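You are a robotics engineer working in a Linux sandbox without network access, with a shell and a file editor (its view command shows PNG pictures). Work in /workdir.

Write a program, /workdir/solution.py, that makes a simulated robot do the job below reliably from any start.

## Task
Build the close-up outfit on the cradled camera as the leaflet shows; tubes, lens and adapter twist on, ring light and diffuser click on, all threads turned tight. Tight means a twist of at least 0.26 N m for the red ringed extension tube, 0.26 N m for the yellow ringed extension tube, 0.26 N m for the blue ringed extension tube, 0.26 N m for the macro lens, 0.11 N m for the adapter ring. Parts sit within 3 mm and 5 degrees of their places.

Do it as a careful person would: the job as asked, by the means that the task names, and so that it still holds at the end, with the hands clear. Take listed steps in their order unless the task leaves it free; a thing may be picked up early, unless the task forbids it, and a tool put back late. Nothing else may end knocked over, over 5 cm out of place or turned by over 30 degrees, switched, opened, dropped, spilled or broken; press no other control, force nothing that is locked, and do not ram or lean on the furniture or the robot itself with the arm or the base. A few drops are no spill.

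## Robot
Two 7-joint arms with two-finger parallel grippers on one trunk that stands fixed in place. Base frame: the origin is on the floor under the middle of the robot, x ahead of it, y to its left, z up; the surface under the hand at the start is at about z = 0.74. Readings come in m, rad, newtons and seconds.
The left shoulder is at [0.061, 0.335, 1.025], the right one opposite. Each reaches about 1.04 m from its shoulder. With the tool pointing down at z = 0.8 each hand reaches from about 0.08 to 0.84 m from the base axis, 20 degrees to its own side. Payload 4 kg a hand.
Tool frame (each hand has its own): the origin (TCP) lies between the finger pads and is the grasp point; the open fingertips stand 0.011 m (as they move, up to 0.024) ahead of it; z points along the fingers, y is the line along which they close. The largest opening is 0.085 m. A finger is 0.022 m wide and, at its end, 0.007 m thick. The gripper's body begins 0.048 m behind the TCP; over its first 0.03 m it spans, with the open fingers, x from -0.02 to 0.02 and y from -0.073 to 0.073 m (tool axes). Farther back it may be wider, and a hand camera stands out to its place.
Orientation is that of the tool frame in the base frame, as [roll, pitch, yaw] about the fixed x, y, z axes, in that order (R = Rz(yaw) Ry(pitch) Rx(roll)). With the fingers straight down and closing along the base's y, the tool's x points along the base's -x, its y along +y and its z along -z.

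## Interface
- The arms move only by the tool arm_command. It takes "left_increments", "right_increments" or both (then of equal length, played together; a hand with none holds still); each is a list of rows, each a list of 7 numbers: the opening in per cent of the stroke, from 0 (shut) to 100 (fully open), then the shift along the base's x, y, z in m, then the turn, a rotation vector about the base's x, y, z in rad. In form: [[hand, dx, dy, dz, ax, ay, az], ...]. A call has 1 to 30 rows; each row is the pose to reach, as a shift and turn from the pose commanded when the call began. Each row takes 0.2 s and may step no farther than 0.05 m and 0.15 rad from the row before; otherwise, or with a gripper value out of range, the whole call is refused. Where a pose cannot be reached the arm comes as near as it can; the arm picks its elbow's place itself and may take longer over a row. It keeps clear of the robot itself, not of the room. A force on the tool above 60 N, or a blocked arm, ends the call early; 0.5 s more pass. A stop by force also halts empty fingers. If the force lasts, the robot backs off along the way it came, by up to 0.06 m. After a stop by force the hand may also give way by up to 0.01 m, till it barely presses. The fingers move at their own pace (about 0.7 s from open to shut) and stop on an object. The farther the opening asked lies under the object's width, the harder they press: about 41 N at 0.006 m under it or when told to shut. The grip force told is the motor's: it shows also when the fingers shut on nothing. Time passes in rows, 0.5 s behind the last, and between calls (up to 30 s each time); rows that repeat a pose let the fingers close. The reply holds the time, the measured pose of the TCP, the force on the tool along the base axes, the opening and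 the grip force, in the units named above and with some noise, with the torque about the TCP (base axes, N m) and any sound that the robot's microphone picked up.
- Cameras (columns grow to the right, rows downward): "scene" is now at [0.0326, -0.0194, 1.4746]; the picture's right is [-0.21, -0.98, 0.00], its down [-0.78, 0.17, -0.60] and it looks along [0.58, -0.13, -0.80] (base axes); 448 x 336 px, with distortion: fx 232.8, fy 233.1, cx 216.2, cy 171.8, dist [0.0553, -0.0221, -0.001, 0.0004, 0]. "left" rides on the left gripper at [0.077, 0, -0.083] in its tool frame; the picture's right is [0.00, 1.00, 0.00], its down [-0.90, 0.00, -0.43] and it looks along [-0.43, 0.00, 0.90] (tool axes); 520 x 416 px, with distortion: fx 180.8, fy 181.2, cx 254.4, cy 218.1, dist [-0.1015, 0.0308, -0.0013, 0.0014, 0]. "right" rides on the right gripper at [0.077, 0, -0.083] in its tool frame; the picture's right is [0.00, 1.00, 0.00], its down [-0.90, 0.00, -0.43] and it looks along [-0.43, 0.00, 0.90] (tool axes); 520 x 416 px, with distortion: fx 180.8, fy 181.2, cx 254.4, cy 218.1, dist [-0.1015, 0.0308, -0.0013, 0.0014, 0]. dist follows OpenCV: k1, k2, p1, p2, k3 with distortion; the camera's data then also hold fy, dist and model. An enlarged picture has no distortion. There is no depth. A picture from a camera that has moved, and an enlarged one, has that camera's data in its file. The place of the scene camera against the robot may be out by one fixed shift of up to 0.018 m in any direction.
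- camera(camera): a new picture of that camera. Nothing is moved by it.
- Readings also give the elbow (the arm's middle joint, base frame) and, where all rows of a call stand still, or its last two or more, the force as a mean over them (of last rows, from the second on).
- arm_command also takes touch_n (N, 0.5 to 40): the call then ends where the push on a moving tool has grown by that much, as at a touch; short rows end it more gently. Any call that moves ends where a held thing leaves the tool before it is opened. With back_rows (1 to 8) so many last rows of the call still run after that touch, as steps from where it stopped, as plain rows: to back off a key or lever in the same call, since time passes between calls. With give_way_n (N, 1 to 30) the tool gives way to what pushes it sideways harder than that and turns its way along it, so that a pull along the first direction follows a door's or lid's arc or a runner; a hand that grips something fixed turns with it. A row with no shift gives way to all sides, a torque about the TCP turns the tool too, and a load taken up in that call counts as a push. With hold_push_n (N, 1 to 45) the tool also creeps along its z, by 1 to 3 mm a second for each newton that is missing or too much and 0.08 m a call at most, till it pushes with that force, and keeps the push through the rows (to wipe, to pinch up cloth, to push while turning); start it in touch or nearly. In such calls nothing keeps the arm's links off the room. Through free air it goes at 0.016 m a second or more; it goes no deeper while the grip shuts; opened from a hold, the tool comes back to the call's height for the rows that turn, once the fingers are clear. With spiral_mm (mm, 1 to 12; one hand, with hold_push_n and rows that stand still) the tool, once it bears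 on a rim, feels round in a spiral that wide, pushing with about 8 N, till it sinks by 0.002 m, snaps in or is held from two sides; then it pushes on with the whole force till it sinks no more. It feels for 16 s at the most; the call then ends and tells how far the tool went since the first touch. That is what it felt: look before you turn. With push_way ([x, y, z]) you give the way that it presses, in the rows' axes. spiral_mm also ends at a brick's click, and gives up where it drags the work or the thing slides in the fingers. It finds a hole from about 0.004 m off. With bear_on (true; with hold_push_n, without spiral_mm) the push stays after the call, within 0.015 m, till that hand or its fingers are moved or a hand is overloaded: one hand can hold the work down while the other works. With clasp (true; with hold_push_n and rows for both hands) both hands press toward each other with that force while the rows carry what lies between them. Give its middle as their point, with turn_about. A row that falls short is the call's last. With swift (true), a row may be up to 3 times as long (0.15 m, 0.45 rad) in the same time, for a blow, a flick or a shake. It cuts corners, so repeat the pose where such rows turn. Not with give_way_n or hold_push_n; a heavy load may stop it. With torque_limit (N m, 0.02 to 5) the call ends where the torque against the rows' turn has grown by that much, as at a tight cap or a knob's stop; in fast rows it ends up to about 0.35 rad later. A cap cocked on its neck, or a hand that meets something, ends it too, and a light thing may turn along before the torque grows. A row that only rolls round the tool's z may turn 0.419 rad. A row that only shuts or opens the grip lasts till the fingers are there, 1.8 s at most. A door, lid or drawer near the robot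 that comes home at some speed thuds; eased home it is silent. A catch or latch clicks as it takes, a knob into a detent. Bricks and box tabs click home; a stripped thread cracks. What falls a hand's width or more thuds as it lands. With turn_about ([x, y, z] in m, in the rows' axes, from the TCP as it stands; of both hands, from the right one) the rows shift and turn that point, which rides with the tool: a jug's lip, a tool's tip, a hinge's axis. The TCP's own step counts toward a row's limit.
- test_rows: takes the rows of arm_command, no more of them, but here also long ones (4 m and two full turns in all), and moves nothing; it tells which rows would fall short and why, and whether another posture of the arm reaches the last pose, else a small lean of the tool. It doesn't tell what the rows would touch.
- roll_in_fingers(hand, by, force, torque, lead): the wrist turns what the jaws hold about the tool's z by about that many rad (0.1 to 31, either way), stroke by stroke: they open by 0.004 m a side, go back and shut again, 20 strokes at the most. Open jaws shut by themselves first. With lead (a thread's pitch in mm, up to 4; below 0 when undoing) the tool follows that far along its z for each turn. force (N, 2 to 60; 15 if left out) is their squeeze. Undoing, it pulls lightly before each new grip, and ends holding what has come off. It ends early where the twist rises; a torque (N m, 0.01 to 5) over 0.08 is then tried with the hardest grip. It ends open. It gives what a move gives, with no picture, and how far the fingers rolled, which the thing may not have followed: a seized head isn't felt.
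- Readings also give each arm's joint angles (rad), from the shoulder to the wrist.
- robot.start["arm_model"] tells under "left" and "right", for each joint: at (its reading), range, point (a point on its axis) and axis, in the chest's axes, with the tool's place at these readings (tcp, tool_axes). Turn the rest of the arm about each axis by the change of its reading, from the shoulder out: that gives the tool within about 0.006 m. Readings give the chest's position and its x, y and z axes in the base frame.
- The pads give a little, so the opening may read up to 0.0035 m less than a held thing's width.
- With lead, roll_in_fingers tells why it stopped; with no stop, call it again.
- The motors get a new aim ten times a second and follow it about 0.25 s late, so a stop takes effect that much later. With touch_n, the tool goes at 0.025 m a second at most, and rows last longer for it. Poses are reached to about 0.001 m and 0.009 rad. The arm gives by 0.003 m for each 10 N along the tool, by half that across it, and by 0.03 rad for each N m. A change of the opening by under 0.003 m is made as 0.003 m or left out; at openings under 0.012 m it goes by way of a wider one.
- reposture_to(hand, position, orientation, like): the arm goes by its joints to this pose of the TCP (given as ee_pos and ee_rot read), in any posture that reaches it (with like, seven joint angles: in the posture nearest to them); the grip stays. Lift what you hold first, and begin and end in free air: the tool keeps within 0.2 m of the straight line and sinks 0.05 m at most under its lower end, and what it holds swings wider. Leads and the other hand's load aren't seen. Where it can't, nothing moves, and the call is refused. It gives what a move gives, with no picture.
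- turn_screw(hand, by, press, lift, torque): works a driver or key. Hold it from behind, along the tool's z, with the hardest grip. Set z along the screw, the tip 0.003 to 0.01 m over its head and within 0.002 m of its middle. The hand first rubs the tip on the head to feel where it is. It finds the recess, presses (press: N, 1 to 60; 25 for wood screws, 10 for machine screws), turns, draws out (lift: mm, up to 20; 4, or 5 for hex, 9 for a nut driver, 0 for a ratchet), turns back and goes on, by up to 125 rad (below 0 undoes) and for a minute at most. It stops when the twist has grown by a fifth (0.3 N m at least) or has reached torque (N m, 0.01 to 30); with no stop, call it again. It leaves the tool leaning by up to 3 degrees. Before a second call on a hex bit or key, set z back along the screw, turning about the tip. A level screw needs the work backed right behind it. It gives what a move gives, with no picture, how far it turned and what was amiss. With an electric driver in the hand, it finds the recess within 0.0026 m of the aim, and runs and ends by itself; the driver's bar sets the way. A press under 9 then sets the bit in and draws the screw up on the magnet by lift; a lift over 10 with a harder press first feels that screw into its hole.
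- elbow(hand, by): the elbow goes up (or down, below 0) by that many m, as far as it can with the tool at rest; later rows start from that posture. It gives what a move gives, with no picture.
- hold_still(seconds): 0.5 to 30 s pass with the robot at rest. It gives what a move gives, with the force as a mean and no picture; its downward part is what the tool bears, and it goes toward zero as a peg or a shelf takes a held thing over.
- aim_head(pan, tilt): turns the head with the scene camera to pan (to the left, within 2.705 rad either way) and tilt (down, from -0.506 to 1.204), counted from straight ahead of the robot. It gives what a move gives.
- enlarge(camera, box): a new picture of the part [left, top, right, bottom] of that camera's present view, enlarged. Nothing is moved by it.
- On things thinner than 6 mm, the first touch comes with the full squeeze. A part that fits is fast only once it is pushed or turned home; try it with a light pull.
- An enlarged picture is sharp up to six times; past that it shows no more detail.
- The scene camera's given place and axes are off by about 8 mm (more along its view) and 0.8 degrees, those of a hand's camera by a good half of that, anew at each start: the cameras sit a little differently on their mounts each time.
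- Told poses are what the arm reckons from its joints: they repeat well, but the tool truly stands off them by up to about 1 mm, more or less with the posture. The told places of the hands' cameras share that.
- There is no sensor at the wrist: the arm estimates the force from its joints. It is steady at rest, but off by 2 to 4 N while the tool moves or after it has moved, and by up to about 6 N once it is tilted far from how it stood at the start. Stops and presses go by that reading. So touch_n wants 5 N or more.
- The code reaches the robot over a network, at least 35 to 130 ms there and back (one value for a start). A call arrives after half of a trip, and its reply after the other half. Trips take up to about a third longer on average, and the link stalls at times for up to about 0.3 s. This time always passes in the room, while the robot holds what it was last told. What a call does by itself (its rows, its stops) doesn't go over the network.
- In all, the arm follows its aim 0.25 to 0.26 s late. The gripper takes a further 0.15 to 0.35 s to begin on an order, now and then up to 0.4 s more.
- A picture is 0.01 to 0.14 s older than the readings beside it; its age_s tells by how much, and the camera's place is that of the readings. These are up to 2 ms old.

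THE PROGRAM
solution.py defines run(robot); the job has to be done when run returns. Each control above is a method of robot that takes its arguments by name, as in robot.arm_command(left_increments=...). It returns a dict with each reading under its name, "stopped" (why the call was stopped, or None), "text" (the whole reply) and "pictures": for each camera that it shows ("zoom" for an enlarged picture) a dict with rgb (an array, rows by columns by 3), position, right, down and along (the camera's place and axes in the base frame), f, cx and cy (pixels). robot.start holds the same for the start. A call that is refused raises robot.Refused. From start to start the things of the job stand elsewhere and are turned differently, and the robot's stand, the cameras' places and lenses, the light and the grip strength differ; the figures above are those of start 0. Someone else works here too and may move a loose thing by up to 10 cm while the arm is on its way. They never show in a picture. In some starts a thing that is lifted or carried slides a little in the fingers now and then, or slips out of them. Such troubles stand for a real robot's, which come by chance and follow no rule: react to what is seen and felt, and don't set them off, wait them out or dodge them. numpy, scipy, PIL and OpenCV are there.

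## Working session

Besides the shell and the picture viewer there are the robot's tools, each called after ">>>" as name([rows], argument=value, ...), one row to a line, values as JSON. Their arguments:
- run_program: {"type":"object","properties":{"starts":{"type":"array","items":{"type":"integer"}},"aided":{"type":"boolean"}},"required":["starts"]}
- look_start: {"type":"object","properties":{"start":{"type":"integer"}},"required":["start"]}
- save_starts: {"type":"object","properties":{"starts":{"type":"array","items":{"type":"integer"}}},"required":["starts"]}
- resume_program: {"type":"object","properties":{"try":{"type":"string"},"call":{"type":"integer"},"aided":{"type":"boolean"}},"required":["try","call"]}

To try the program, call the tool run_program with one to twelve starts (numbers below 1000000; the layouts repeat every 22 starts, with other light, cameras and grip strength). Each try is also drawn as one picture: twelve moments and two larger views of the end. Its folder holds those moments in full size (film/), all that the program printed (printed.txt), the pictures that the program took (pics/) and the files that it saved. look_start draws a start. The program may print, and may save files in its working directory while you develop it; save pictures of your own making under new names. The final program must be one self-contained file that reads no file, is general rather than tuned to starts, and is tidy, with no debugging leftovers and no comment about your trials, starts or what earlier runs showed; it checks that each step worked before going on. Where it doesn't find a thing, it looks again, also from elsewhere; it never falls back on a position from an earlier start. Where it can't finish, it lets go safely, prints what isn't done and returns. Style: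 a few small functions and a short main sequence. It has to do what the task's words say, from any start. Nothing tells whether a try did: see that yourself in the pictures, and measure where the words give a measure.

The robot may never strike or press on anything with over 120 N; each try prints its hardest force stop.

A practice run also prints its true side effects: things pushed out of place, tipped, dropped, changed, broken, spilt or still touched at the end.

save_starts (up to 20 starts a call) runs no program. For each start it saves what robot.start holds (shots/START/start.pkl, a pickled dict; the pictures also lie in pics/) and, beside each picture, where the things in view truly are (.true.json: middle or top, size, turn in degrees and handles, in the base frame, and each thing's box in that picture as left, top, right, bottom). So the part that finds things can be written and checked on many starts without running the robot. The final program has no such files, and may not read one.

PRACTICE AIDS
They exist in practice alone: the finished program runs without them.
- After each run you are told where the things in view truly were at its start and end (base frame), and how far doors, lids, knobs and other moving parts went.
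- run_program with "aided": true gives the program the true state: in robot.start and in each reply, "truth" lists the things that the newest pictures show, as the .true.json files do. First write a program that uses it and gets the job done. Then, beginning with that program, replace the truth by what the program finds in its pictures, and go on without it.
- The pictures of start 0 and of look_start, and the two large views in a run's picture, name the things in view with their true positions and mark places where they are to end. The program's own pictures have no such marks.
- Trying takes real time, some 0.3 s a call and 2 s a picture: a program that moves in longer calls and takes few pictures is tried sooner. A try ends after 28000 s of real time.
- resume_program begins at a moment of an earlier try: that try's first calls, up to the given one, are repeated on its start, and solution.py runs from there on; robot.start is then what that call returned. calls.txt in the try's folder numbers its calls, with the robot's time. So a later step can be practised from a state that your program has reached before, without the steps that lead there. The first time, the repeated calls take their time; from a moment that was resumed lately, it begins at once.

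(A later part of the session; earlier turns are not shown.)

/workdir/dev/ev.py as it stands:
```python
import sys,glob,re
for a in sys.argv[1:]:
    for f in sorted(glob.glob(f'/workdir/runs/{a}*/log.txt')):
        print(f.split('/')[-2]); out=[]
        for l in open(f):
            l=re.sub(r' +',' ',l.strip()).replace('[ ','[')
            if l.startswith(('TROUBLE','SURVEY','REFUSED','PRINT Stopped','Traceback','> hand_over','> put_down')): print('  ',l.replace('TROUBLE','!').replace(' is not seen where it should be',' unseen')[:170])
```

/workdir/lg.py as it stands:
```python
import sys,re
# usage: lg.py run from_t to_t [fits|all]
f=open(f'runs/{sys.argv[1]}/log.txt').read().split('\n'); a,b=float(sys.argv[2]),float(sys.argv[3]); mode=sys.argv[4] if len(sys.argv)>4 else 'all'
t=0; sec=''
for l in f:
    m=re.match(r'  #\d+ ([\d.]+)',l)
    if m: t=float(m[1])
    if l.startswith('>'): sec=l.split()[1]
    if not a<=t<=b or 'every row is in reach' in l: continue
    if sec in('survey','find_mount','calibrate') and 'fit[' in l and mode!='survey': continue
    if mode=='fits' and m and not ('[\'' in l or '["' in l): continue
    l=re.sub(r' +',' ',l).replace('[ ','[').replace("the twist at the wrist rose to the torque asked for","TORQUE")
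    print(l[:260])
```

>>> run_program(starts=[16,17,18,19], aided=true)

```text
start 16: the program ran to its end; ended at 1055 s after 521 calls; force stops 0; side effects: none; picture: runs/022_start16/film.png
truly, at the start (base frame, m): red ringed extension tube middle [0.528, 0.172, 0.768], turned -171.0 degrees; yellow ringed extension tube middle [0.747, 0.043, 0.76], turned 82.0 degrees; blue ringed extension tube middle [0.623, 0.153, 0.757], turned 67.0 degrees; macro lens middle [0.516, -0.131, 0.778], turned -1.0 degrees; adapter ring middle [0.645, -0.04, 0.758], turned -90.0 degrees; ring light middle [0.64, -0.167, 0.756], turned -90.0 degrees; diffuser ring middle [0.727, -0.08, 0.756], turned -90.0 degrees; cradled camera body middle [0.547, -0.015, 0.774], turned -90.0 degrees; close-up work board middle [0.615, -0.015, 0.755], turned -90.0 degrees; blue plug middle [0.5, 0.46, 0.746], turned -90.0 degrees; white plug middle [0.5, -0.48, 0.745], turned -90.0 degrees; red plug middle [0.5, 0.5, 0.746], turned -90.0 degrees; blue lead middle [0.67, 0.46, 0.743]; green plug middle [0.497, -0.514, 0.746], turned -90.0 degrees; white lead middle [0.67, -0.48, 0.743]; red lead middle [0.67, 0.5, 0.743]
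truly, at the end (base frame, m): red ringed extension tube middle [0.54, -0.019, 0.807], turned 124.0 degrees; yellow ringed extension tube middle [0.54, -0.019, 0.835], turned 17.0 degrees; blue ringed extension tube middle [0.54, -0.019, 0.852], turned 13.0 degrees; macro lens middle [0.54, -0.019, 0.886], turned -58.0 degrees; adapter ring middle [0.602, -0.025, 0.773], turned -113.0 degrees; ring light middle [0.64, -0.167, 0.756], turned -90.0 degrees; diffuser ring middle [0.727, -0.08, 0.756], turned -90.0 degrees; cradled camera body middle [0.547, -0.015, 0.774], turned -90.0 degrees; close-up work board middle [0.615, -0.015, 0.755], turned -90.0 degrees; red plug middle [0.5, 0.5, 0.746], turned -90.0 degrees; blue plug middle [0.5, 0.46, 0.746], turned -90.0 degrees
end t 1055.0 troubles 47 PRINT Stopped: the arm fell short. Not done: adapter ring, ring light, diffuser.

start 17: the program ran to its end; ended at 652 s after 306 calls; force stops 0; side effects: none; picture: runs/022_start17/film.png
truly, at the start (base frame, m): red ringed extension tube middle [0.571, 0.114, 0.768], turned -173.0 degrees; yellow ringed extension tube middle [0.759, 0.02, 0.76], turned -7.0 degrees; blue ringed extension tube middle [0.714, 0.127, 0.757], turned 146.0 degrees; macro lens middle [0.489, -0.243, 0.774], turned -32.0 degrees; adapter ring middle [0.645, -0.04, 0.758], turned -90.0 degrees; ring light middle [0.672, -0.192, 0.756], turned -12.0 degrees; diffuser ring middle [0.727, -0.08, 0.756], turned -90.0 degrees; cradled camera body middle [0.547, -0.015, 0.774], turned -90.0 degrees; white plug middle [0.5, -0.48, 0.745], turned -90.0 degrees; close-up work board middle [0.615, -0.015, 0.755], turned -90.0 degrees; green plug middle [0.497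, -0.514, 0.746], turned -90.0 degrees; white lead middle [0.67, -0.48, 0.743]; yellow plug middle [0.489, -0.551, 0.747], turned -90.0 degrees; green lead middle [0.67, -0.515, 0.743]; blue plug middle [0.499, 0.46, 0.746], turned -90.0 degrees
truly, at the end (base frame, m): red ringed extension tube middle [0.54, -0.019, 0.807], turned 125.0 degrees; yellow ringed extension tube middle [0.54, -0.019, 0.835], turned -55.0 degrees; blue ringed extension tube middle [0.54, -0.019, 0.852], turned 83.0 degrees; macro lens middle [0.54, -0.019, 0.886], turned -94.0 degrees; adapter ring middle [0.54, -0.019, 0.922], turned -86.0 degrees; ring light middle [0.54, -0.019, 0.933], turned -13.0 degrees; diffuser ring middle [0.54, -0.019, 0.944], turned 56.0 degrees; cradled camera body middle [0.547, -0.015, 0.774], turned -91.0 degrees; white plug middle [0.5, -0.48, 0.745], turned -90.0 degrees; red plug middle [0.499, 0.5, 0.746], turned -90.0 degrees; blue plug middle [0.499, 0.46, 0.746], turned -90.0 degrees; green plug middle [0.497, -0.514, 0.746], turned -90.0 degrees; close-up work board middle [0.615, -0.015, 0.755], turned -90.0 degrees; yellow plug middle [0.489, -0.551, 0.747], turned -90.0 degrees
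end t 651.6 troubles 5

start 18: the program ran to its end; ended at 686 s after 318 calls; force stops 0; side effects: none; picture: runs/022_start18/film.png
truly, at the start (base frame, m): red ringed extension tube middle [0.469, 0.113, 0.768], turned 1.0 degrees; yellow ringed extension tube middle [0.626, 0.126, 0.76], turned -179.0 degrees; blue ringed extension tube middle [0.736, -0.001, 0.757], turned -93.0 degrees; macro lens middle [0.479, -0.308, 0.77], turned 34.0 degrees; adapter ring middle [0.651, -0.023, 0.758], turned -56.0 degrees; ring light middle [0.646, -0.281, 0.755], turned 140.0 degrees; diffuser ring middle [0.727, -0.13, 0.756], turned -90.0 degrees; cradled camera body middle [0.547, -0.065, 0.774], turned -90.0 degrees; close-up work board middle [0.615, -0.065, 0.755], turned -90.0 degrees; blue plug middle [0.5, 0.41, 0.746], turned -90.0 degrees; blue lead middle [0.67, 0.41, 0.743]; red plug middle [0.5, 0.45, 0.746], turned -90.0 degrees; red lead middle [0.67, 0.45, 0.743]
truly, at the end (base frame, m): red ringed extension tube middle [0.541, -0.069, 0.807], turned -61.0 degrees; yellow ringed extension tube middle [0.541, -0.069, 0.835], turned 120.0 degrees; blue ringed extension tube middle [0.541, -0.069, 0.852], turned -156.0 degrees; macro lens middle [0.541, -0.069, 0.886], turned -27.0 degrees; adapter ring middle [0.541, -0.069, 0.922], turned -65.0 degrees; ring light middle [0.541, -0.069, 0.933], turned 145.0 degrees; diffuser ring middle [0.541, -0.069, 0.944], turned -87.0 degrees; cradled camera body middle [0.548, -0.065, 0.774], turned -90.0 degrees; close-up work board middle [0.615, -0.065, 0.755], turned -90.0 degrees; red plug middle [0.5, 0.45, 0.746], turned -90.0 degrees; white plug middle [0.5, -0.53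, 0.745], turned -90.0 degrees; blue plug middle [0.5, 0.41, 0.746], turned -90.0 degrees; green plug middle [0.497, -0.564, 0.746], turned -90.0 degrees
end t 686.0 troubles 8

start 19: the program ran to its end; ended at 610 s after 303 calls; force stops 0; side effects: none; picture: runs/022_start19/film.png
truly, at the start (base frame, m): red ringed extension tube middle [0.478, 0.154, 0.767], turned -170.0 degrees; yellow ringed extension tube middle [0.739, 0.013, 0.76], turned -49.0 degrees; blue ringed extension tube middle [0.759, 0.12, 0.757], turned -84.0 degrees; macro lens middle [0.499, -0.223, 0.778], turned 5.0 degrees; adapter ring middle [0.645, -0.09, 0.758], turned -90.0 degrees; ring light middle [0.648, -0.248, 0.756], turned 73.0 degrees; diffuser ring middle [0.727, -0.13, 0.756], turned -90.0 degrees; cradled camera body middle [0.547, -0.065, 0.774], turned -90.0 degrees; close-up work board middle [0.615, -0.065, 0.755], turned -90.0 degrees; blue plug middle [0.499, 0.41, 0.746], turned -90.0 degrees
truly, at the end (base frame, m): red ringed extension tube middle [0.541, -0.069, 0.807], turned 129.0 degrees; yellow ringed extension tube middle [0.541, -0.069, 0.835], turned -107.0 degrees; blue ringed extension tube middle [0.541, -0.069, 0.852], turned -148.0 degrees; macro lens middle [0.541, -0.069, 0.886], turned -59.0 degrees; adapter ring middle [0.541, -0.069, 0.922], turned -90.0 degrees; ring light middle [0.541, -0.069, 0.933], turned 72.0 degrees; diffuser ring middle [0.541, -0.069, 0.944], turned -103.0 degrees; cradled camera body middle [0.548, -0.065, 0.774], turned -90.0 degrees; close-up work board middle [0.615, -0.065, 0.755], turned -90.0 degrees; red plug middle [0.499, 0.45, 0.746], turned -90.0 degrees; white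 plug middle [0.5, -0.53, 0.745], turned -90.0 degrees; blue plug middle [0.499, 0.41, 0.746], turned -90.0 degrees; green plug middle [0.497, -0.564, 0.746], turned -90.0 degrees
end t 610.3 troubles 6
```

```bash
cd /workdir; python3 dev/ev.py 022 | awk '!(/start16/){} {print}' | head -90
```

```text
022_start16
   ! put_on test drop t=77.1 #39
   ! inspect the red tube unseen t=84.1 #44
   SURVEY red tube true [-0.007 0.1077 -0.0234] 0 err [1. -4. 6.] 1
   ! put_on test drop t=202.8 #93
   ! inspect the yellow tube unseen t=209.7 #98
   SURVEY yellow tube true [0.209 0.0627 -0.0314] 0 err [-1. 1. 3.] 1
   ! put_on test drop t=300.1 #142
   ! inspect the blue tube unseen t=305.9 #147
   SURVEY blue tube true [0.039 0.0887 -0.0224] 152 err [-40. -27. 12.] 96
   ! take the blue tube unseen t=331.6 #159
   ! inspect the blue tube unseen t=337.3 #163
   SURVEY blue tube true [0.039 0.0887 -0.0224] 152 err [2. 0. -4.] 154
   > hand_over t=366.8
   ! hand_over the blue tube unseen t=367.4 #180
   ! inspect the blue tube unseen t=380.8 #189
   SURVEY blue tube true [0.038 0.0847 -0.0214] 150 err [-43. -15. 5.] 87
   ! take the fingers met something beside the blue tube t=407.9 #202
   ! inspect the blue tube unseen t=414.6 #206
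   SURVEY blue tube true [0.038 0.0847 -0.0214] 150 err [-4. -47. -2.] 102
   ! take the hand has no room or reach t=416.8 #211
   ! inspect the blue tube unseen t=435.5 #215
   SURVEY blue tube true [0.038 0.0847 -0.0214] 150 err [3. 0. -5.] 153
   ! take the blue tube is not in the fingers t=463.1 #229
   ! inspect the blue tube unseen t=467.6 #233
   SURVEY blue tube true [0.038 0.0847 -0.0214] 150 err [-46. -20. 6.] 91
   ! take the blue tube unseen t=487.8 #241
   ! inspect the blue tube unseen t=493.1 #245
   SURVEY blue tube true [0.038 0.0847 -0.0214] 150 err [-47. -20. 7.] 91
   ! take the blue tube unseen t=597.3 #278
   ! inspect the blue tube unseen t=602.6 #282
   SURVEY blue tube true [0.038 0.0847 -0.0214] 150 err [1. -3. -7.] 24
   > hand_over t=632.3
   > put_down t=658.8
   ! inspect the blue tube unseen t=677.7 #318
   SURVEY blue tube true [-0.059 0.1757 -0.0344] 0 err [2. -4. 5.] 1
   ! take the macro lens unseen t=787.6 #359
   ! inspect the macro lens unseen t=793.2 #363
   SURVEY macro lens true [-0.017 -0.1603 -0.0134] 0 err [1. -0. -3.] 1
   ! put_on test drop t=880.3 #407
   ! inspect the adapter ring unseen t=886.7 #412
   SURVEY adapter ring true [0.062 -0.0063 -0.0184] 125 err [68. -495. -9.] 30
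   ! take the adapter ring unseen t=950.7 #445
   ! inspect the adapter ring unseen t=956.3 #449
   SURVEY adapter ring true [0.062 -0.0063 -0.0184] 125 err [173. -475. -7.] 154
   ! take the adapter ring unseen t=1018.6 #482
   ! inspect the arm fell short t=1024.2 #485
   ! survey the arm fell short t=1025.2 #486
   ! inspect the arm fell short t=1027.6 #489
   ! survey the arm fell short t=1028.7 #490
   ! inspect the arm fell short t=1031.3 #493
   ! survey the arm fell short t=1032.2 #494
   ! inspect the arm fell short t=1034.7 #497
   ! survey the arm fell short t=1035.6 #498
   ! inspect the arm fell short t=1038.0 #501
   ! survey the arm fell short t=1039.0 #502
   ! inspect the arm fell short t=1041.5 #505
   ! survey the arm fell short t=1042.4 #506
   ! inspect the arm fell short t=1044.8 #509
   ! survey the arm fell short t=1045.8 #510
   ! inspect the arm fell short t=1048.2 #513
   ! survey the arm fell short t=1049.2 #514
   ! inspect the arm fell short t=1051.6 #517
   ! survey the arm fell short t=1052.5 #518
   ! inspect the arm fell short t=1055.0 #521
   PRINT Stopped: the arm fell short. Not done: adapter ring, ring light, diffuser.
022_start17
   ! put_on test drop t=166.8 #72
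   ! inspect the yellow tube unseen t=173.1 #77
   SURVEY yellow tube true [0.1158 0.0553 -0.0315] 180 err [-0. 1. 3.] 180
   > hand_over t=204.3
   > put_down t=230.5
   ! inspect the yellow tube unseen t=250.6 #113
   SURVEY yellow tube true [-0.0602 -0.1247 -0.0315] 0 err [1. 6. 6.] 3
   ! put_on test drop t=598.2 #266
   ! inspect the diffuser unseen t=604.2 #271
   SURVEY diffuser true [0.1458 0.0373 -0.0355] 0 err [-1. 1. 5.] 0
022_start18
   SURVEY red tube true [-0.0707 0.1813 -0.023 ] 0 err [0. -5. 2.] 0
   ! put_on test drop t=225.7 #101
   ! inspect the blue tube unseen t=233.2 #106
   SURVEY blue tube true [0.1943 0.0663 -0.034 ] 0 err [-3. 2. 2.] 0
   ! put_on test drop t=409.8 #179
   ! inspect the adapter ring unseen t=416.2 #184
   SURVEY adapter ring true [0.0893 0.0363 -0.033 ] 0 err [-2. 1. 5.] 1
   ! put_on test drop t=546.7 #228
   ! inspect the ring light unseen t=553.7 #233
   SURVEY ring light true [0.1003 -0.1567 -0.035 ] 0 err [-1. 4. 3.] 0
   ! put_on test drop t=613.6 #278
   ! inspect the diffuser unseen t=620.4 #283
```

```bash
cd /workdir; python3 dev/ev.py 022_start19 022_start18| tail -22 | grep -v unseen; python3 lg.py 022_start16 1005 1028 | cut -c1-330; python3 lg.py 022_start16 352 381 | cut -c1-250;
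```

```text
   SURVEY diffuser true [0.1066 -0.0074 -0.0352] 0 err [2. -1. -3.] 2
   ! take the diffuser does not come up t=526.6 #248
   SURVEY diffuser true [0.1076 -0.0114 -0.0352] 0 err [-69. -53. 10.] 174
   SURVEY diffuser true [0.1076 -0.0114 -0.0352] 0 err [-2. -2. 4.] 0
022_start18
   SURVEY red tube true [-0.0707 0.1813 -0.023 ] 0 err [0. -5. 2.] 0
   ! put_on test drop t=225.7 #101
   SURVEY blue tube true [0.1943 0.0663 -0.034 ] 0 err [-3. 2. 2.] 0
   ! put_on test drop t=409.8 #179
   SURVEY adapter ring true [0.0893 0.0363 -0.033 ] 0 err [-2. 1. 5.] 1
   ! put_on test drop t=546.7 #228
   SURVEY ring light true [0.1003 -0.1567 -0.035 ] 0 err [-1. 4. 3.] 0
   ! put_on test drop t=613.6 #278
   SURVEY diffuser true [0.1773 -0.0497 -0.035 ] 0 err [-2. 3. 4.] 0
 #475 1008.1 R arm_17 [0.3399 -0.3683 1.0413 -0.0016 -0.248 -0.0002] F=[-3.0, 0.3, 1.9] w=0.0852 q=[0.8 1.5 -0.9] 
SURVEY adapter ring true [0.062 -0.0063 -0.0184] 125 err [173. -475. -7.] 154
> take t=1008.1 adapter ring
 #481 1018.6 R arm_13 [0.7619 -0.4827 0.8659 0.4655 -0.246 0.3116] F=[-1.6, 1.8, 2.9] w=0.0852 q=[1.1 1.5 0.4] 
 fit[197] adapter ring [0.7762 -0.4882 0.7676] ax=[-0.17 0.83 -0.54] 123deg d=[-0.3 7.9 10.3] q=0.12 m=1.00 err=[175.8 -471.4 0. ] tilt=125
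 fit[197] adapter ring [0.7885 -0.5 0.7858] ax=[0.05 -0.81 0.59] 54deg d=[14.9 4.4 10.5] q=0.13 m=1.00 err=[186.1 -467. 6.9] tilt=125
TROUBLE take the adapter ring is not seen where it should be t=1018.6 #482
PRINT the adapter ring is not seen where it should be
> empty_hands t=1018.6
 #483 1019.9 R arm_1 [0.7615 -0.4833 0.8658 0.468 -0.2472 0.3124] F=[-2.3, 1.0, 2.8] w=0.0852 q=[1.1 1.5 0.4] 
 #484 1020.9 R arm_2 [0.75 -0.5053 0.9091 0.4681 -0.2499 0.3108] F=[-1.8, 0.7, 2.2] w=0.0852 q=[1.1 1.6 0.4] 
> inspect t=1020.9 adapter ring
 #485 1024.2 R arm_14 [0.5555 -0.0547 0.9825 0.0327 -0.0179 0.4843] F=[-1.0, 0.0, 0.9] w=0.0852 q=[1.1 1.7 -0.6] ['right hand out of reach, approached as far as the arm can: row 13 (row 13: joint 1 at its end (1 is at the shoulder); short by 0.04 m and 0.052 r
TROUBLE inspect the arm fell short t=1024.2 #485
PRINT the arm fell short; trying again
> survey t=1024.2
 #486 1025.2 R arm_7 [0.5533 -0.053 0.9838 0.0328 -0.026 0.4683] F=[-0.3, 1.3, 1.9] w=0.0852 q=[1. 1.7 -0.7] ['right hand out of reach, approached as far as the arm can: row 2 (row 2: joint 1 at its end (1 is at the shoulder); short by 0.031 m and 0.087 rad)']
TROUBLE survey the arm fell short t=1025.2 #486
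PRINT the arm fell short
> empty_hands t=1025.2
 #487 1025.9 R arm_1 [0.5534 -0.053 0.9841 0.0346 -0.0251 0.4684] F=[-0.6, 1.0, 1.9] w=0.0852 q=[1. 1.7 -0.7] 
 #488 1026.7 R arm_2 [0.5522 -0.0552 1.002 0.0409 -0.0264 0.4685] F=[-0.4, -0.7, 1.3] w=0.0852 q=[1. 1.7 -0.6] ['right hand out of reach, approached as far as the arm can: row 1 (row 1: joint 1 at its end (1 is at the shoulder); short by 0.008 m and 0.0 rad)']
> inspect t=1026.7 adapter ring
 #489 1027.6 R arm_3 [0.5512 -0.0539 1.0005 0.0409 -0.0264 0.4685] F=[-0.9, -1.4, 1.4] w=0.0852 q=[1. 1.7 -0.6] ['right hand out of reach, approached as far as the arm can: row 2 (row 2: joint 1 at its end (1 is at the shoulder); short by 0.04 m and 0.052 rad)
TROUBLE inspect the arm fell short t=1027.6 #489
PRINT the arm fell short; trying again
> survey t=1027.6
 #170 357.3 R arm_9 [0.5921 0.0464 0.8661 -0.3344 -0.0802 0.6945] F=[-1.8, -0.7, 0.4] w=0.0852 q=[0.5 1.7 -0.1] 
 fit[57] blue tube [0.5788 0.0664 0.7628] ax=[-0.09 -0.47 -0.88] 152deg d=[-1.1 -0.1 5.4] q=0.56 m=1.00 err=[0.6 0.6 1.7] tilt=152
 fit[57] blue tube [0.5809 0.0732 0.7769] ax=[0.07 0.47 0.88] 28deg d=[-0.3 -1.1 3.4] q=0.42 m=0.99 err=[1.3 -1. -0. ] tilt=152
 #173 360.0 R arm_5 [0.5681 0.0835 0.8592 -0.2293 -0.0706 1.0334] F=[-2.8, -0.6, 2.2] w=0.0765 q=[0.5 1.6 0.1] 
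 #174 361.1 R arm_2 [0.5768 0.0791 0.8123 -0.2386 -0.0681 1.0325] F=[-0.8, -1.7, 1.8] w=0.0765 q=[0.5 1.5 0.1] 
 fit[58] blue tube [0.5779 0.0669 0.7616] ax=[-0.09 -0.46 -0.88] 152deg d=[-1. 0.5 -1.1] q=0.45 m=0.76 err=[-0.3 1.1 0.6] tilt=152
 #176 363.0 R arm_5 {'touch_n': 10} [0.5789 0.0779 0.7893 -0.2386 -0.0681 1.0325] F=[-1.1, 0.8, 0.9] w=0.0765 q=[0.5 1.4 0.1] 
 #177 364.9 R arm_1 [0.5797 0.078 0.7918 -0.2322 -0.0677 1.0337] F=[-2.7, -0.4, 4.9] w=0.054 q=[0.5 1.4 0.1] 
 #178 366.8 R arm_7 {'touch_n': 20} [0.5745 0.0805 0.8198 -0.2338 -0.0672 1.0359] F=[-0.1, 1.0, 0.6] w=0.0411 q=[0.5 1.5 0.1] 
> hand_over t=366.8
 #179 367.4 L repo0 [0.25 0.5796 1.0501 0.003 0.002 0.602 ] F=[1.3, -1.1, 0.4] w=0.0852 q=[-0. 1.3 0.3] ['stopped (right hand): the held thing left the tool; the commanded pose is now the measured one']
EVENT stopped (right hand): the held thing left the tool; the commanded pose is now the measured one
 fit[59] blue tube [0.5769 0.0769 0.7803] ax=[-0.52 -0.27 -0.81] 144deg d=[3.2 8.1 -10.5] q=0.13 m=0.82 err=[3.5 13.3 17.6] tilt=150
TROUBLE hand_over the blue tube is not seen where it should be t=367.4 #180
PRINT the blue tube is not seen where it should be
> empty_hands t=367.4
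 #181 368.5 L arm_1 [0.25 0.5796 1.0501 0.003 0.002 0.602 ] F=[1.2, -0.9, 0.5] w=0.0852 q=[-0. 1.3 0.3] 
 #182 369.4 L arm_2 [0.2495 0.5795 1.1007 0.0041 0.0004 0.602 ] F=[0.8, -0.4, -0.2] w=0.0852 q=[0. 1.5 0.3] 
 #183 370.2 R arm_1 [0.5745 0.0804 0.8198 -0.2338 -0.0672 1.0359] F=[0.2, 1.1, 0.5] w=0.0 q=[0.5 1.5 0.1] 
 #184 371.3 R arm_1 [0.5745 0.0804 0.8198 -0.2338 -0.0672 1.0359] F=[0.0, 1.1, 0.6] w=0.018 q=[0.5 1.5 0.1] 
 #185 372.3 R arm_2 [0.5709 0.0919 0.8679 -0.2331 -0.0668 1.0378] F=[-1.5, 1.7, 0.8] w=0.018 q=[0.5 1.6 0.2] 
> inspect t=372.3 blue tube
 #186 375.0 L arm_11 [0.4206 0.25 1.0495 -0.0003 0.0043 -0.302 ] F=[0.4, -0.4, 0.1] w=0.0852 q=[0.1 1.3 0. ] 
 #187 377.7 L repo0 [0.2496 0.5803 1.0501 -0.0041 -0.0004 0.601 ] F=[0.8, -0.9, 0.0] w=0.0852 q=[-0. 1.3 0.3] 
 #188 380.8 R arm_7 [0.5408 -0.0192 0.9173 -0.0014 -0.0008 0.494 ] F=[-1.6, -0.8, 0.9] w=0.0849 q=[0.3 1.2 -0.2] 
 fit[60] blue tube [0.5427 -0.0183 0.8581] ax=[0.05 0.25 0.97] 15deg d=[1.9 0.7 -10.5] q=0.32 m=0.00 err=[-35.8 -86.5 79.4] tilt=150
TROUBLE inspect the blue tube is not seen where it should be t=380.8 #189
PRINT the blue tube is not seen where it should be; trying again
> survey t=380.8
```

View /workdir/runs/022_start16/film.png

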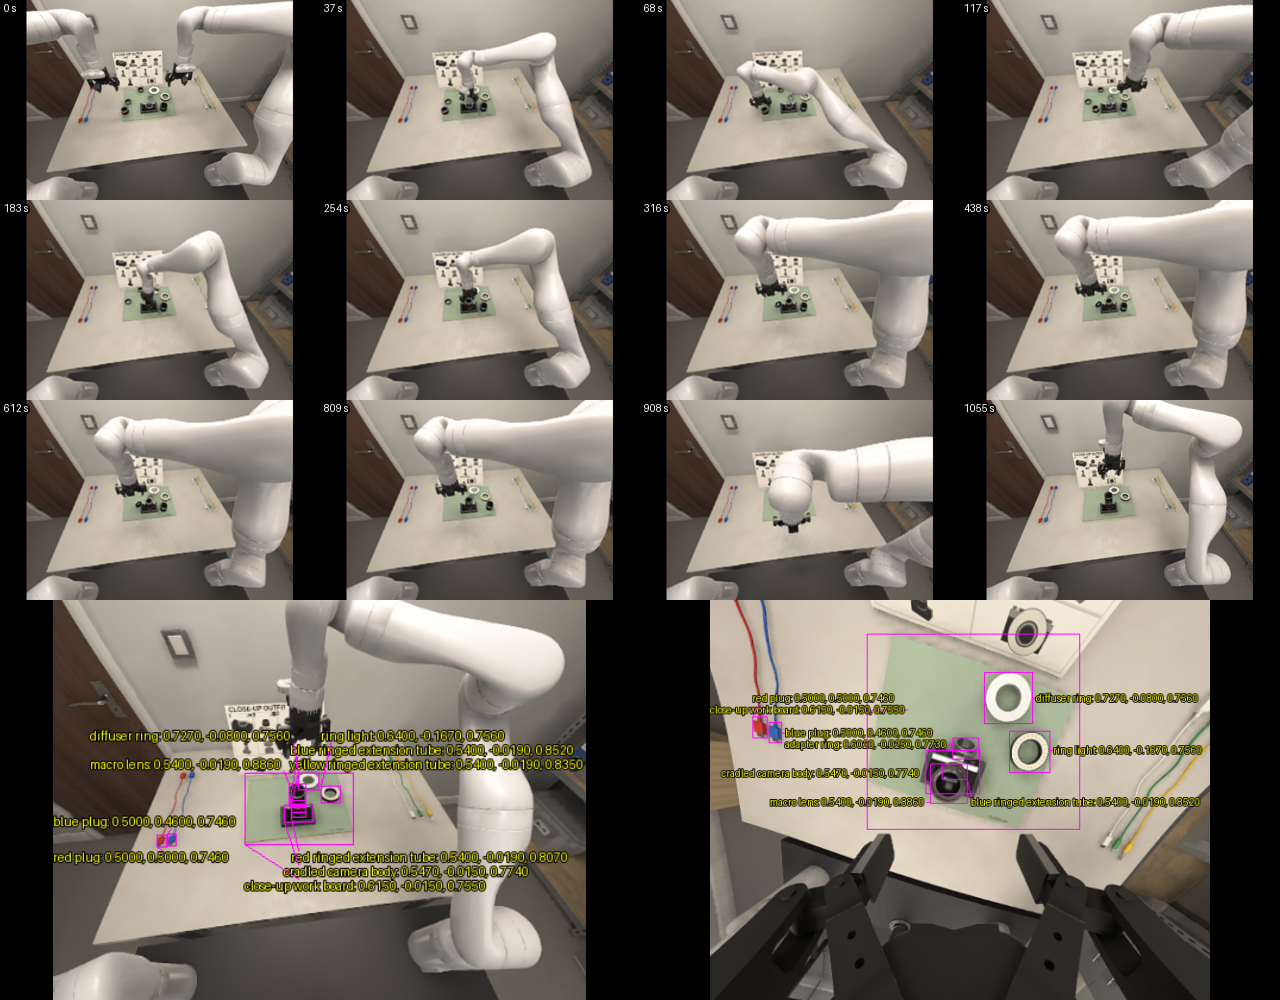

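```bash
cd /workdir; ls; ls dev; wc -l dev/main.py; sed -n 1,330p dev/main.py
```

```text
dev
lg.py
mont.py
pics
runs
shots
solution.py
start0
tab.py
absent.py
b2.py
base.py
bench.pkl
bench.py
build.sh
c1.py
c2.py
cal1.npy
cal6.pkl
collect.py
e1.py
e2.py
e3.py
e4.py
e5.py
e6.py
ev.py
fake.py
fallen.py
flipchk.py
fsurvey.py
g1.py
g2.py
g3.py
lay.py
main.py
motion.py
old
reach.py
refit.pkl
refit.py
rimmap.py
seat.py
show.py
stats.py
v1.py
vis0.py
wrap.py
x1.py
x2.py
708 dev/main.py
"""Builds the close-up outfit on the cradled camera, guided by the cameras on the hands."""
from collections import namedtuple
from itertools import product

import cv2
import numpy as np
from scipy.ndimage import maximum_filter1d
from scipy.optimize import least_squares
from scipy.spatial.transform import Rotation as Rot

UP = np.array([0.0, 0.0, 1.0])
DOWN = Rot.from_rotvec([np.pi, 0, 0])
RANDOM = np.random.default_rng(0)

# sink: how deep a part ends in the one below. grip: how deep the fingertips go.
# rims, underside: its sharp circular edges, as (radius, depth under the top, 1 on an upper face, -1 on a lower one, else 0).
# bands: the depths of the edges that run round its wall.
# mark: a circle and its telling colour, as weights on log RGB and their least sum. shade: the colour of its body.
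# lead, torque: the pitch of its thread and the twist to tighten it with. snap: how far a part goes down as it clicks on.
# wall: the middle radius of the wall, for a part too wide for the jaws.
Part = namedtuple("Part", "name height sink radius grip rims mark underside bands shade lead torque snap wall", defaults=[0] * 7)
DARK, LIGHT = ((0, -1, 0), 0.8), ((0, 1, 0), -0.7)


def bayonet(height, radius):
    return [(radius, height - 0.006, -1), (0.0204, height - 0.0015, -1), (0.0166, height, -1)]


def tube(colour, height, grip, weights, least):
    return Part(f"{colour} tube", height, 0.005, 0.0285, grip, [(0.0211, 0, 1), (0.0274, 0, 1)], ((0.028, 0.005, 0), weights, least),
                bayonet(height, 0.0283), [0.0073], DARK, lead=1, torque=0.42)


MOUNT = Part("camera mount", 0.044, 0, 0.029, 0, [(0.0213, 0, 1), (0.0287, 0, 1)], ((0.003, 0.004, 1), (-1, 0.5, 0.5), 0.2))
PARTS = [
    tube("red", 0.041, 0.026, (1, -1, 0), 0.25),
    tube("yellow", 0.025, 0.016, (0.3, 0.7, -1), 0.35),
    tube("blue", 0.018, 0.0105, (-0.7, -0.3, 1), 0.25),
    Part("macro lens", 0.060, 0.005, 0.028, 0.03, [(0.0275, 0, 1), (0.0278, 0.0155, 0)], ((0.012, 0, 1), *DARK),
         bayonet(0.060, 0.0272), [0.0078, 0.0138, 0.0445], DARK, lead=1, torque=0.42),
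    Part("adapter ring", 0.020, 0.003, 0.029, 0.014, [(0.0196, 0, 1), (0.0238, 0, 1), (0.028, 0.0085, 0)], ((0.022, 0, 1), *LIGHT),
         [(0.0196, 0.02, -1), (0.0227, 0.02, -1), (0.028, 0.016, -1)], [], LIGHT, lead=0.75, torque=0.25),
    Part("ring light", 0.017, 0.0075, 0.043, 0.01, [(0.027, 0, 1), (0.0404, 0, 1)], ((0.034, 0, 1), (0, 1, 0), -0.4),
         [(0.0253, 0.016, -1), (0.0431, 0.0155, -1)], [], DARK, snap=0.0075, wall=0.0337),
    Part("diffuser", 0.017, 0.0065, 0.047, 0.007, [(0.0265, 0, 1), (0.0463, 0, 1)], ((0.036, 0, 1), (0, 1, 0), -0.3),
         [(0.0268, 0.0098, -1), (0.0436, 0.0167, -1), (0.0468, 0.0167, -1)], [], LIGHT, snap=0.001, wall=0.0367),
]

# Blocks are (x, y, half length, half width, corner radius, top). The rig is given from the middle of the mount:
# table, work board, cradled camera, and the leaning leaflet in three steps.
RIG = np.array([[0, 0, 2, 2, 0, -0.0515], [0.075, 0.004, 0.165, 0.21, 0, -0.0435], [0.003, 0.004, 0.043, 0.064, 0, 0.005],
                [0.46, 0, 0.2, 0.3, 0, 0.01], [0.49, 0, 0.2, 0.3, 0, 0.08], [0.53, 0, 0.2, 0.3, 0, 0.22]])
WORK_AREA = np.array([0.57, -0.05, 0.79])

# The right arm; the left one is its mirror image.
SHOULDER, WRIST, REACH, STROKE = np.array([0.06, -0.33, 1.025]), 0.31, 0.72, 0.085
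READY, PARKED = np.array([0.42, -0.25, 1.05, 0, 0, 0.3]), np.array([0.25, -0.58, 1.05, 0, 0, -0.6])
ELBOW_UP = [0.2, 0.35, -0.3, 1.5, 0.1, 1.3, -0.3]
HOVER = 0.07


class Trouble(Exception):
    """A step did not work."""


def require(condition, complaint):
    if not condition:
        raise Trouble(complaint)


# A part's pose is the middle of its top and its axis. A hand's pose is its TCP, the x and y of the turn that tilts it
# from pointing down, and its yaw.

def unit(vectors):
    return vectors / np.linalg.norm(vectors, axis=-1, keepdims=True)


def shifted(pose, shift):
    return np.r_[pose[:3] + shift, pose[3:]]


def tilt_to(axis):
    hinge = np.cross(UP, axis) + [1e-9, 0, 0]
    return Rot.from_rotvec(unit(hinge) * np.arctan2(np.linalg.norm(hinge), axis[2]))


def attitude(pose):
    return Rot.from_rotvec(pose[..., 3:] * [1, 1, 0]) * Rot.from_rotvec(pose[..., 3:] * UP) * DOWN


def hand_pose(tcp, turn, yaw_near):
    tilt = tilt_to(-turn.apply(UP))
    yaw = (tilt.inv() * turn * DOWN.inv()).as_rotvec()[2]
    return np.r_[tcp, tilt.as_rotvec()[:2], yaw_near + (yaw - yaw_near + np.pi) % (2 * np.pi) - np.pi]


def line(start, goal, step=0.045):
    count = max(np.linalg.norm(goal[:3] - start[:3]) / step, np.linalg.norm(goal[3:] - start[3:]) / 0.13)
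    return np.linspace(start, goal, int(count) + 2)


def sample(image, pixels):
    return np.concatenate([cv2.remap(image, np.float32(rows.real), np.float32(rows.imag), cv2.INTER_LINEAR)
                           for rows in np.array_split(pixels, len(pixels) // 30000 + 1)])


def showing(part, axis):
    """The part with the rims and the mark that show from above when its axis points this way."""
    body = (0.85 * part.radius, part.height - part.sink, -1), *(part.shade or ())
    if axis[2] < -0.7:
        return part._replace(rims=part.underside, mark=body)
    if axis[2] < 0.7:
        rims = [rim for rim in part.rims if rim[2]] + part.underside + [(part.radius - 0.0005, depth, 0) for depth in part.bands]
        return part._replace(rims=rims, mark=body if part.mark[0][2] else part.mark)
    return part


class View:
    """An enlarged picture, with the camera's place corrected by its mounting error. Pixels are column + i row."""

    def __init__(self, picture, error):
        axes = Rot.from_matrix(np.transpose([picture[key] for key in ("right", "down", "along")]))
        self.eye = picture["position"] + axes.apply(error[:3])
        self.axes = (axes * Rot.from_rotvec(error[3:])).as_matrix()
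        self.f, self.middle = picture["f"], picture["cx"] + 1j * picture["cy"]
        colour = np.log(picture["rgb"] + 30.0)
        self.colour = np.float32(colour - np.percentile(colour, 75, axis=(0, 1)))
        self.edges = {}

    def edge(self, pixels, normals, blur):
        """From 0 to 1: how clearly an edge, weak or strong, runs across each normal."""
        if blur not in self.edges:
            soft = cv2.GaussianBlur(self.colour, (0, 0), blur)
            edges = ((cv2.Sobel(soft, -1, 1, 0) + 1j * cv2.Sobel(soft, -1, 0, 1)) ** 2).sum(axis=2)
            edges /= cv2.dilate(abs(edges), np.ones((2 * int(1.5 * blur) + 3,) * 2)) + (0.5 / (blur + 0.5)) ** 2
            self.edges[blur] = np.dstack([edges.real, edges.imag])
        found = sample(self.edges[blur], pixels)
        return ((found[..., 0] + 1j * found[..., 1]) * normals.conj() ** 2).real

    def outline(self, part, circles, poses, count):
        """Points along the circles and the two sides of a part at each pose: their pixels, the normals there,
        and how much edge each stands for, which is none where it is hidden."""
        radius, depth, face = np.float32(np.repeat(circles, count, axis=0).T)
        angles = np.r_[np.arange(len(radius)) * 2 * np.pi / count, np.arange(count) * np.pi]
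        length = part.height - part.sink if part.lead else 0
        radius, depth = np.r_[radius, np.full(count, part.radius)], np.r_[depth, np.linspace(0, length, count)]
        tops, axes = (poses[:, :3] - self.eye) @ self.axes, poses[:, 3:] @ self.axes
        across = unit(np.cross(axes, tops))
        frames = np.float32(np.stack([across, np.cross(axes, across), axes, tops], axis=2))
        cos, sin, side = np.cos(angles), np.sin(angles), np.arange(len(angles)) >= len(face)
        points = frames @ np.float32([radius * cos, radius * sin, -depth, 1 + 0 * depth])
        steps = frames @ np.float32(np.where(side, np.outer([0, 0, length / 2, 0], side), [-sin, cos, 0 * cos, 0 * cos] * radius * np.pi * 2))
        flat = (points[:, 0] + 1j * points[:, 1]) / points[:, 2]
        normals = 1j * (steps[:, 0] + 1j * steps[:, 1] - flat * steps[:, 2]) + 1e-9
        behind = (frames[..., 3:].transpose(0, 2, 1) @ frames)[:, 0]
        wall = (behind[:, 1:2] * np.float32(sin) + np.float32(radius) < 0) & (radius > 0.9 * part.radius)
        seen = wall | side | (behind[:, 2:3] * np.r_[face, np.zeros(count, "f")] < 0)
        return self.middle + self.f * flat, normals / abs(normals), abs(normals) * seen

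    def marked(self, part, poses, blur):
        """From 0 to 1: how well the part's telling colour shows at each pose."""
        circle, weights, least = part.mark
        likeness = np.clip((self.colour @ np.float32(weights) - least) * 5 + 0.5, 0, 1)
        likeness = cv2.dilate(likeness, np.ones((int(2 * blur) | 1,) * 2))
        values = sample(likeness, self.outline(part, [circle], poses, 16)[0][:, :16])
        return np.sort(values, axis=1)[:, 0 if circle[2] else -3:].mean(axis=1)

    def outlined(self, part, poses, blur, count):
        pixels, normals, weights = self.outline(part, part.rims, poses, count)
        return (self.edge(pixels, normals, blur) * weights).sum(axis=1) / (weights.sum(axis=1) + 1e-9)

    def best(self, part, poses, keep, blur, count):
        merit = self.outlined(part, poses, blur, count) * (0.4 + 0.6 * self.marked(part, poses, blur))
        return poses[np.argsort(-merit)[:keep]]

    def pull(self, part, poses, reach):
        """One least-squares step that draws the outline onto the edges within reach pixels."""
        pixels, normals, weights = self.outline(part, part.rims, poses, 64)
        steps = np.linspace(-reach, reach, 11)
        strength = np.array([self.edge(pixels + step * normals, normals, 0.8).clip(1e-3) ** 2 for step in steps])
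        strength *= np.exp(-2 * (steps / reach) ** 2)[:, None, None]
        offsets = np.tensordot(steps, strength, 1) / strength.sum(axis=0)
        units = np.diag([3e-4] * 3 + [0.01] * 3)
        slopes = np.stack([((self.outline(part, part.rims, moved(poses, step), 64)[0] - pixels) / normals).real for step in units], 1)
        weighted = slopes * (weights / 0.15 * np.sqrt(strength.max(axis=0)))[:, None]
        change = np.linalg.solve(weighted @ slopes.transpose(0, 2, 1) + 0.01 * np.eye(6), weighted @ offsets[..., None])
        return change[..., 0] @ units

    def fit(self, part, guess, spread, draws=15000):
        """The part's likeliest pose within spread of a guess, or of several, and how well its outline and mark show there."""
        guesses = np.resize(guess, (draws, 6))
        part, scale = showing(part, guesses[0, 3:]), self.f / np.linalg.norm(guesses[0, :3] - self.eye)
        bounds = guesses.min(axis=0) - spread, guesses.max(axis=0) + spread
        poses = moved(guesses, RANDOM.uniform(-1, 1, (draws, 6)) ** [1, 1, 1, 3, 3, 3] * spread)
        for size, keep in ((0.002, 1000), (0.0012, 400), (0.0007, 60)):
            best = self.best(part, poses, keep, size * scale, 16)
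            poses = np.repeat(best, 8000 // keep, axis=0)
            poses = moved(poses, RANDOM.normal(size=poses.shape) * size * [0.5, 0.5, 1, 30, 30, 30], bounds)
        for size in np.geomspace(0.002, 0.0005, 12):
            best = moved(best, self.pull(part, best, max(2, size * scale)), bounds)
        best = self.best(part, best, 1, 0.8, 64)
        return best[0], self.outlined(part, best, 0.8, 64)[0], self.marked(part, best, 1)[0]


def moved(poses, changes, bounds=(-np.inf, np.inf)):
    poses = np.clip(poses + changes, *bounds)
    return np.c_[poses[:, :3], unit(poses[:, 3:])]


def tip_ahead(opening):
    """How far the fingertips stand ahead of the TCP."""
    return np.sqrt(0.0571 ** 2 - (opening / 2 - 0.0049) ** 2) - 0.032


def hand_balls(opening):
    """The fingers, gripper, cameras and wrist as balls (x, y, z, radius) in the tool frame."""
    y, z = opening / 2, tip_ahead(opening)
    half = np.array([[0.007, y + 0.0035, z - 0.004, 0.004], [-0.007, y + 0.0035, z - 0.004, 0.004],
                     [0, y + 0.004, z - 0.022, 0.011], [0, y + 0.01, -0.035, 0.018], [0, 0.05, -0.066, 0.026],
                     [0, 0, -0.11, 0.046], [0.077, 0, -0.095, 0.026], [0.045, 0.025, -0.16, 0.032],
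                     [0, 0, -0.17, 0.05], [0, 0, -0.24, 0.055], [0, 0, -0.31, 0.06]])
    return np.vstack([half, half * [1, -1, 1, 1]])


def part_balls(part, pose):
    """Points round the two ends of a part, as balls with no radius."""
    angles = np.arange(24) * np.pi / 6
    points = np.c_[part.radius * np.cos(angles), part.radius * np.sin(angles), np.repeat([0, -part.height], 12)]
    return np.c_[pose[:3] + tilt_to(pose[3:]).apply(points), np.zeros(24)]


def beside(points, blocks):
    """How far each point stands beside each block; less than nothing if over it."""
    outside = abs(points[..., None, :2] - blocks[:, :2]) - blocks[:, 2:4]
    return np.linalg.norm(outside.clip(0), axis=-1) + outside.max(axis=-1).clip(None, 0) - blocks[:, 4]


def gaps(poses, balls, blocks):
    """How far the middle of each ball stands beside and above each block, at each of the hand's poses."""
    middles = poses[:, None, :3] + balls[:, :3] @ attitude(poses).as_matrix().transpose(0, 2, 1)
    return beside(middles, blocks), middles[..., 2:] - blocks[:, 5]


class Hand:
    """A hand with its camera. Its load is the held part with its pose in the tool frame."""

    def __init__(self, robot, side):
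        self.robot, self.side, self.mirror = robot, side, np.array([1, 1 if side == "right" else -1] * 3)
        self.opening, self.load, self.snapped, self.camera_error, self.offset = STROKE, None, False, np.zeros(6), 0
        self.read(robot.start)
        self.lens = robot.start["pictures"][side]
        self.eye = self.turn.inv().apply(self.lens["position"] - self.pose[:3])
        self.eye_axes = self.turn.inv().apply([self.lens[key] for key in ("right", "down", "along")])

    def read(self, reply):
        place, angles, joints, self.width = (reply[f"{self.side}_{key}"] for key in ("ee_pos", "ee_rot", "joint angles", "width"))
        self.turn = Rot.from_euler("xyz", angles)
        self.pose = hand_pose(place, self.turn, (joints[6] + 0.6) * self.mirror[5])
        self.snapped |= "heard: snap" in reply.get("text", "")
        return reply

    def stretch(self, pose):
        """How far the wrist is from the shoulder at this pose."""
        return np.linalg.norm(pose[..., :3] - attitude(pose).apply(UP) * WRIST - SHOULDER * self.mirror[:3], axis=-1)

    def within_reach(self, pose):
        inward = unit((SHOULDER * self.mirror[:3] - pose[:3]) * [1, 1, 0])
        return shifted(pose, inward * 1.2 * max(0, self.stretch(pose) - REACH + 0.01))

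    def reposture(self, pose):
        self.parked = pose is PARKED
        pose = pose * self.mirror
        self.read(self.robot.reposture_to(hand=self.side, position=pose[:3].tolist(), orientation=[np.pi, 0, pose[5]],
                                          like=ELBOW_UP))

    def rows(self, way):
        way = np.array(way)
        turns = (attitude(way[1:]) * attitude(way[0]).inv()).as_rotvec()
        rows = np.c_[np.full(len(turns), self.opening / STROKE * 100), way[1:, :3] - way[0, :3], turns]
        return {f"{self.side}_increments": rows.tolist()}

    def command(self, way, **options):
        return self.read(self.robot.arm_command(**self.rows(way), **options))

    def handiest(self, options, costs, balls, blocks):
        """Of the hand's poses, the cheapest and roomiest one that the arm can come down to."""
        options, crowding = np.array(options), 0
        for poses in options, options + np.r_[UP * HOVER, 0, 0, 0]:
            aside, above = gaps(poses, balls, blocks)
            room = np.hypot(aside.clip(0), above.clip(0)) - balls[:, 3:] + np.maximum(aside, above).clip(None, 0)
            crowding += np.exp(1 - room.clip(-0.1) / 0.003).sum(axis=(1, 2))
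            crowding += 1000 * ((self.stretch(poses) < 0.3) | (self.stretch(poses) > REACH))
        yaws = options[:, 5]
        costs = costs + crowding + 0.1 * abs(yaws - self.pose[5]) + 3 * (abs(yaws - 0.75 * self.mirror[5]) - 2).clip(0)
        for index in [index for index in np.argsort(costs) if crowding[index] < 40][:60]:
            way = [*np.linspace(self.pose, shifted(options[index], UP * HOVER), 16), options[index]]
            if "short" not in self.robot.test_rows(**self.rows(way))["text"]:
                return options[index]
        raise Trouble("the hand has no room or reach")

    def follow(self, *goals):
        way = [self.pose]
        for goal in goals:
            way += list(line(way[-1], goal)[1:])
        for first in range(0, len(way) - 1, 24):
            stopped = self.command(way[first:first + 25])["stopped"]
            require(not stopped, stopped)
        require(np.linalg.norm(self.pose[:3] - way[-1][:3]) < 0.01, "the arm fell short")

    def travel(self, goal, blocks):
        """Moves to goal on a low way that clears the blocks."""
        balls = hand_balls(max(self.width, self.opening))
        if self.load:
            balls = np.vstack([balls, part_balls(*self.load)])
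        way = line(self.pose, goal)
        aside, above = gaps(way, balls, blocks)
        lifts = np.where(aside < balls[:, 3:] + 0.015, balls[:, 3:] + 0.015 - above, 0).max(axis=(1, 2))
        way[:, 2] += maximum_filter1d(lifts, 3)
        self.follow(*way, goal)

    def feel(self, goal, force, step):
        """Moves slowly to goal; True if something was touched on the way."""
        return bool(self.command(line(self.pose, goal, step), touch_n=force)["stopped"])

    def press(self, force, **options):
        return self.command([self.pose] * 3, hold_push_n=force, push_way=[0, 0, -1], **options)

    def grip(self, opening):
        self.opening = opening
        self.command([self.pose] * 2)
```

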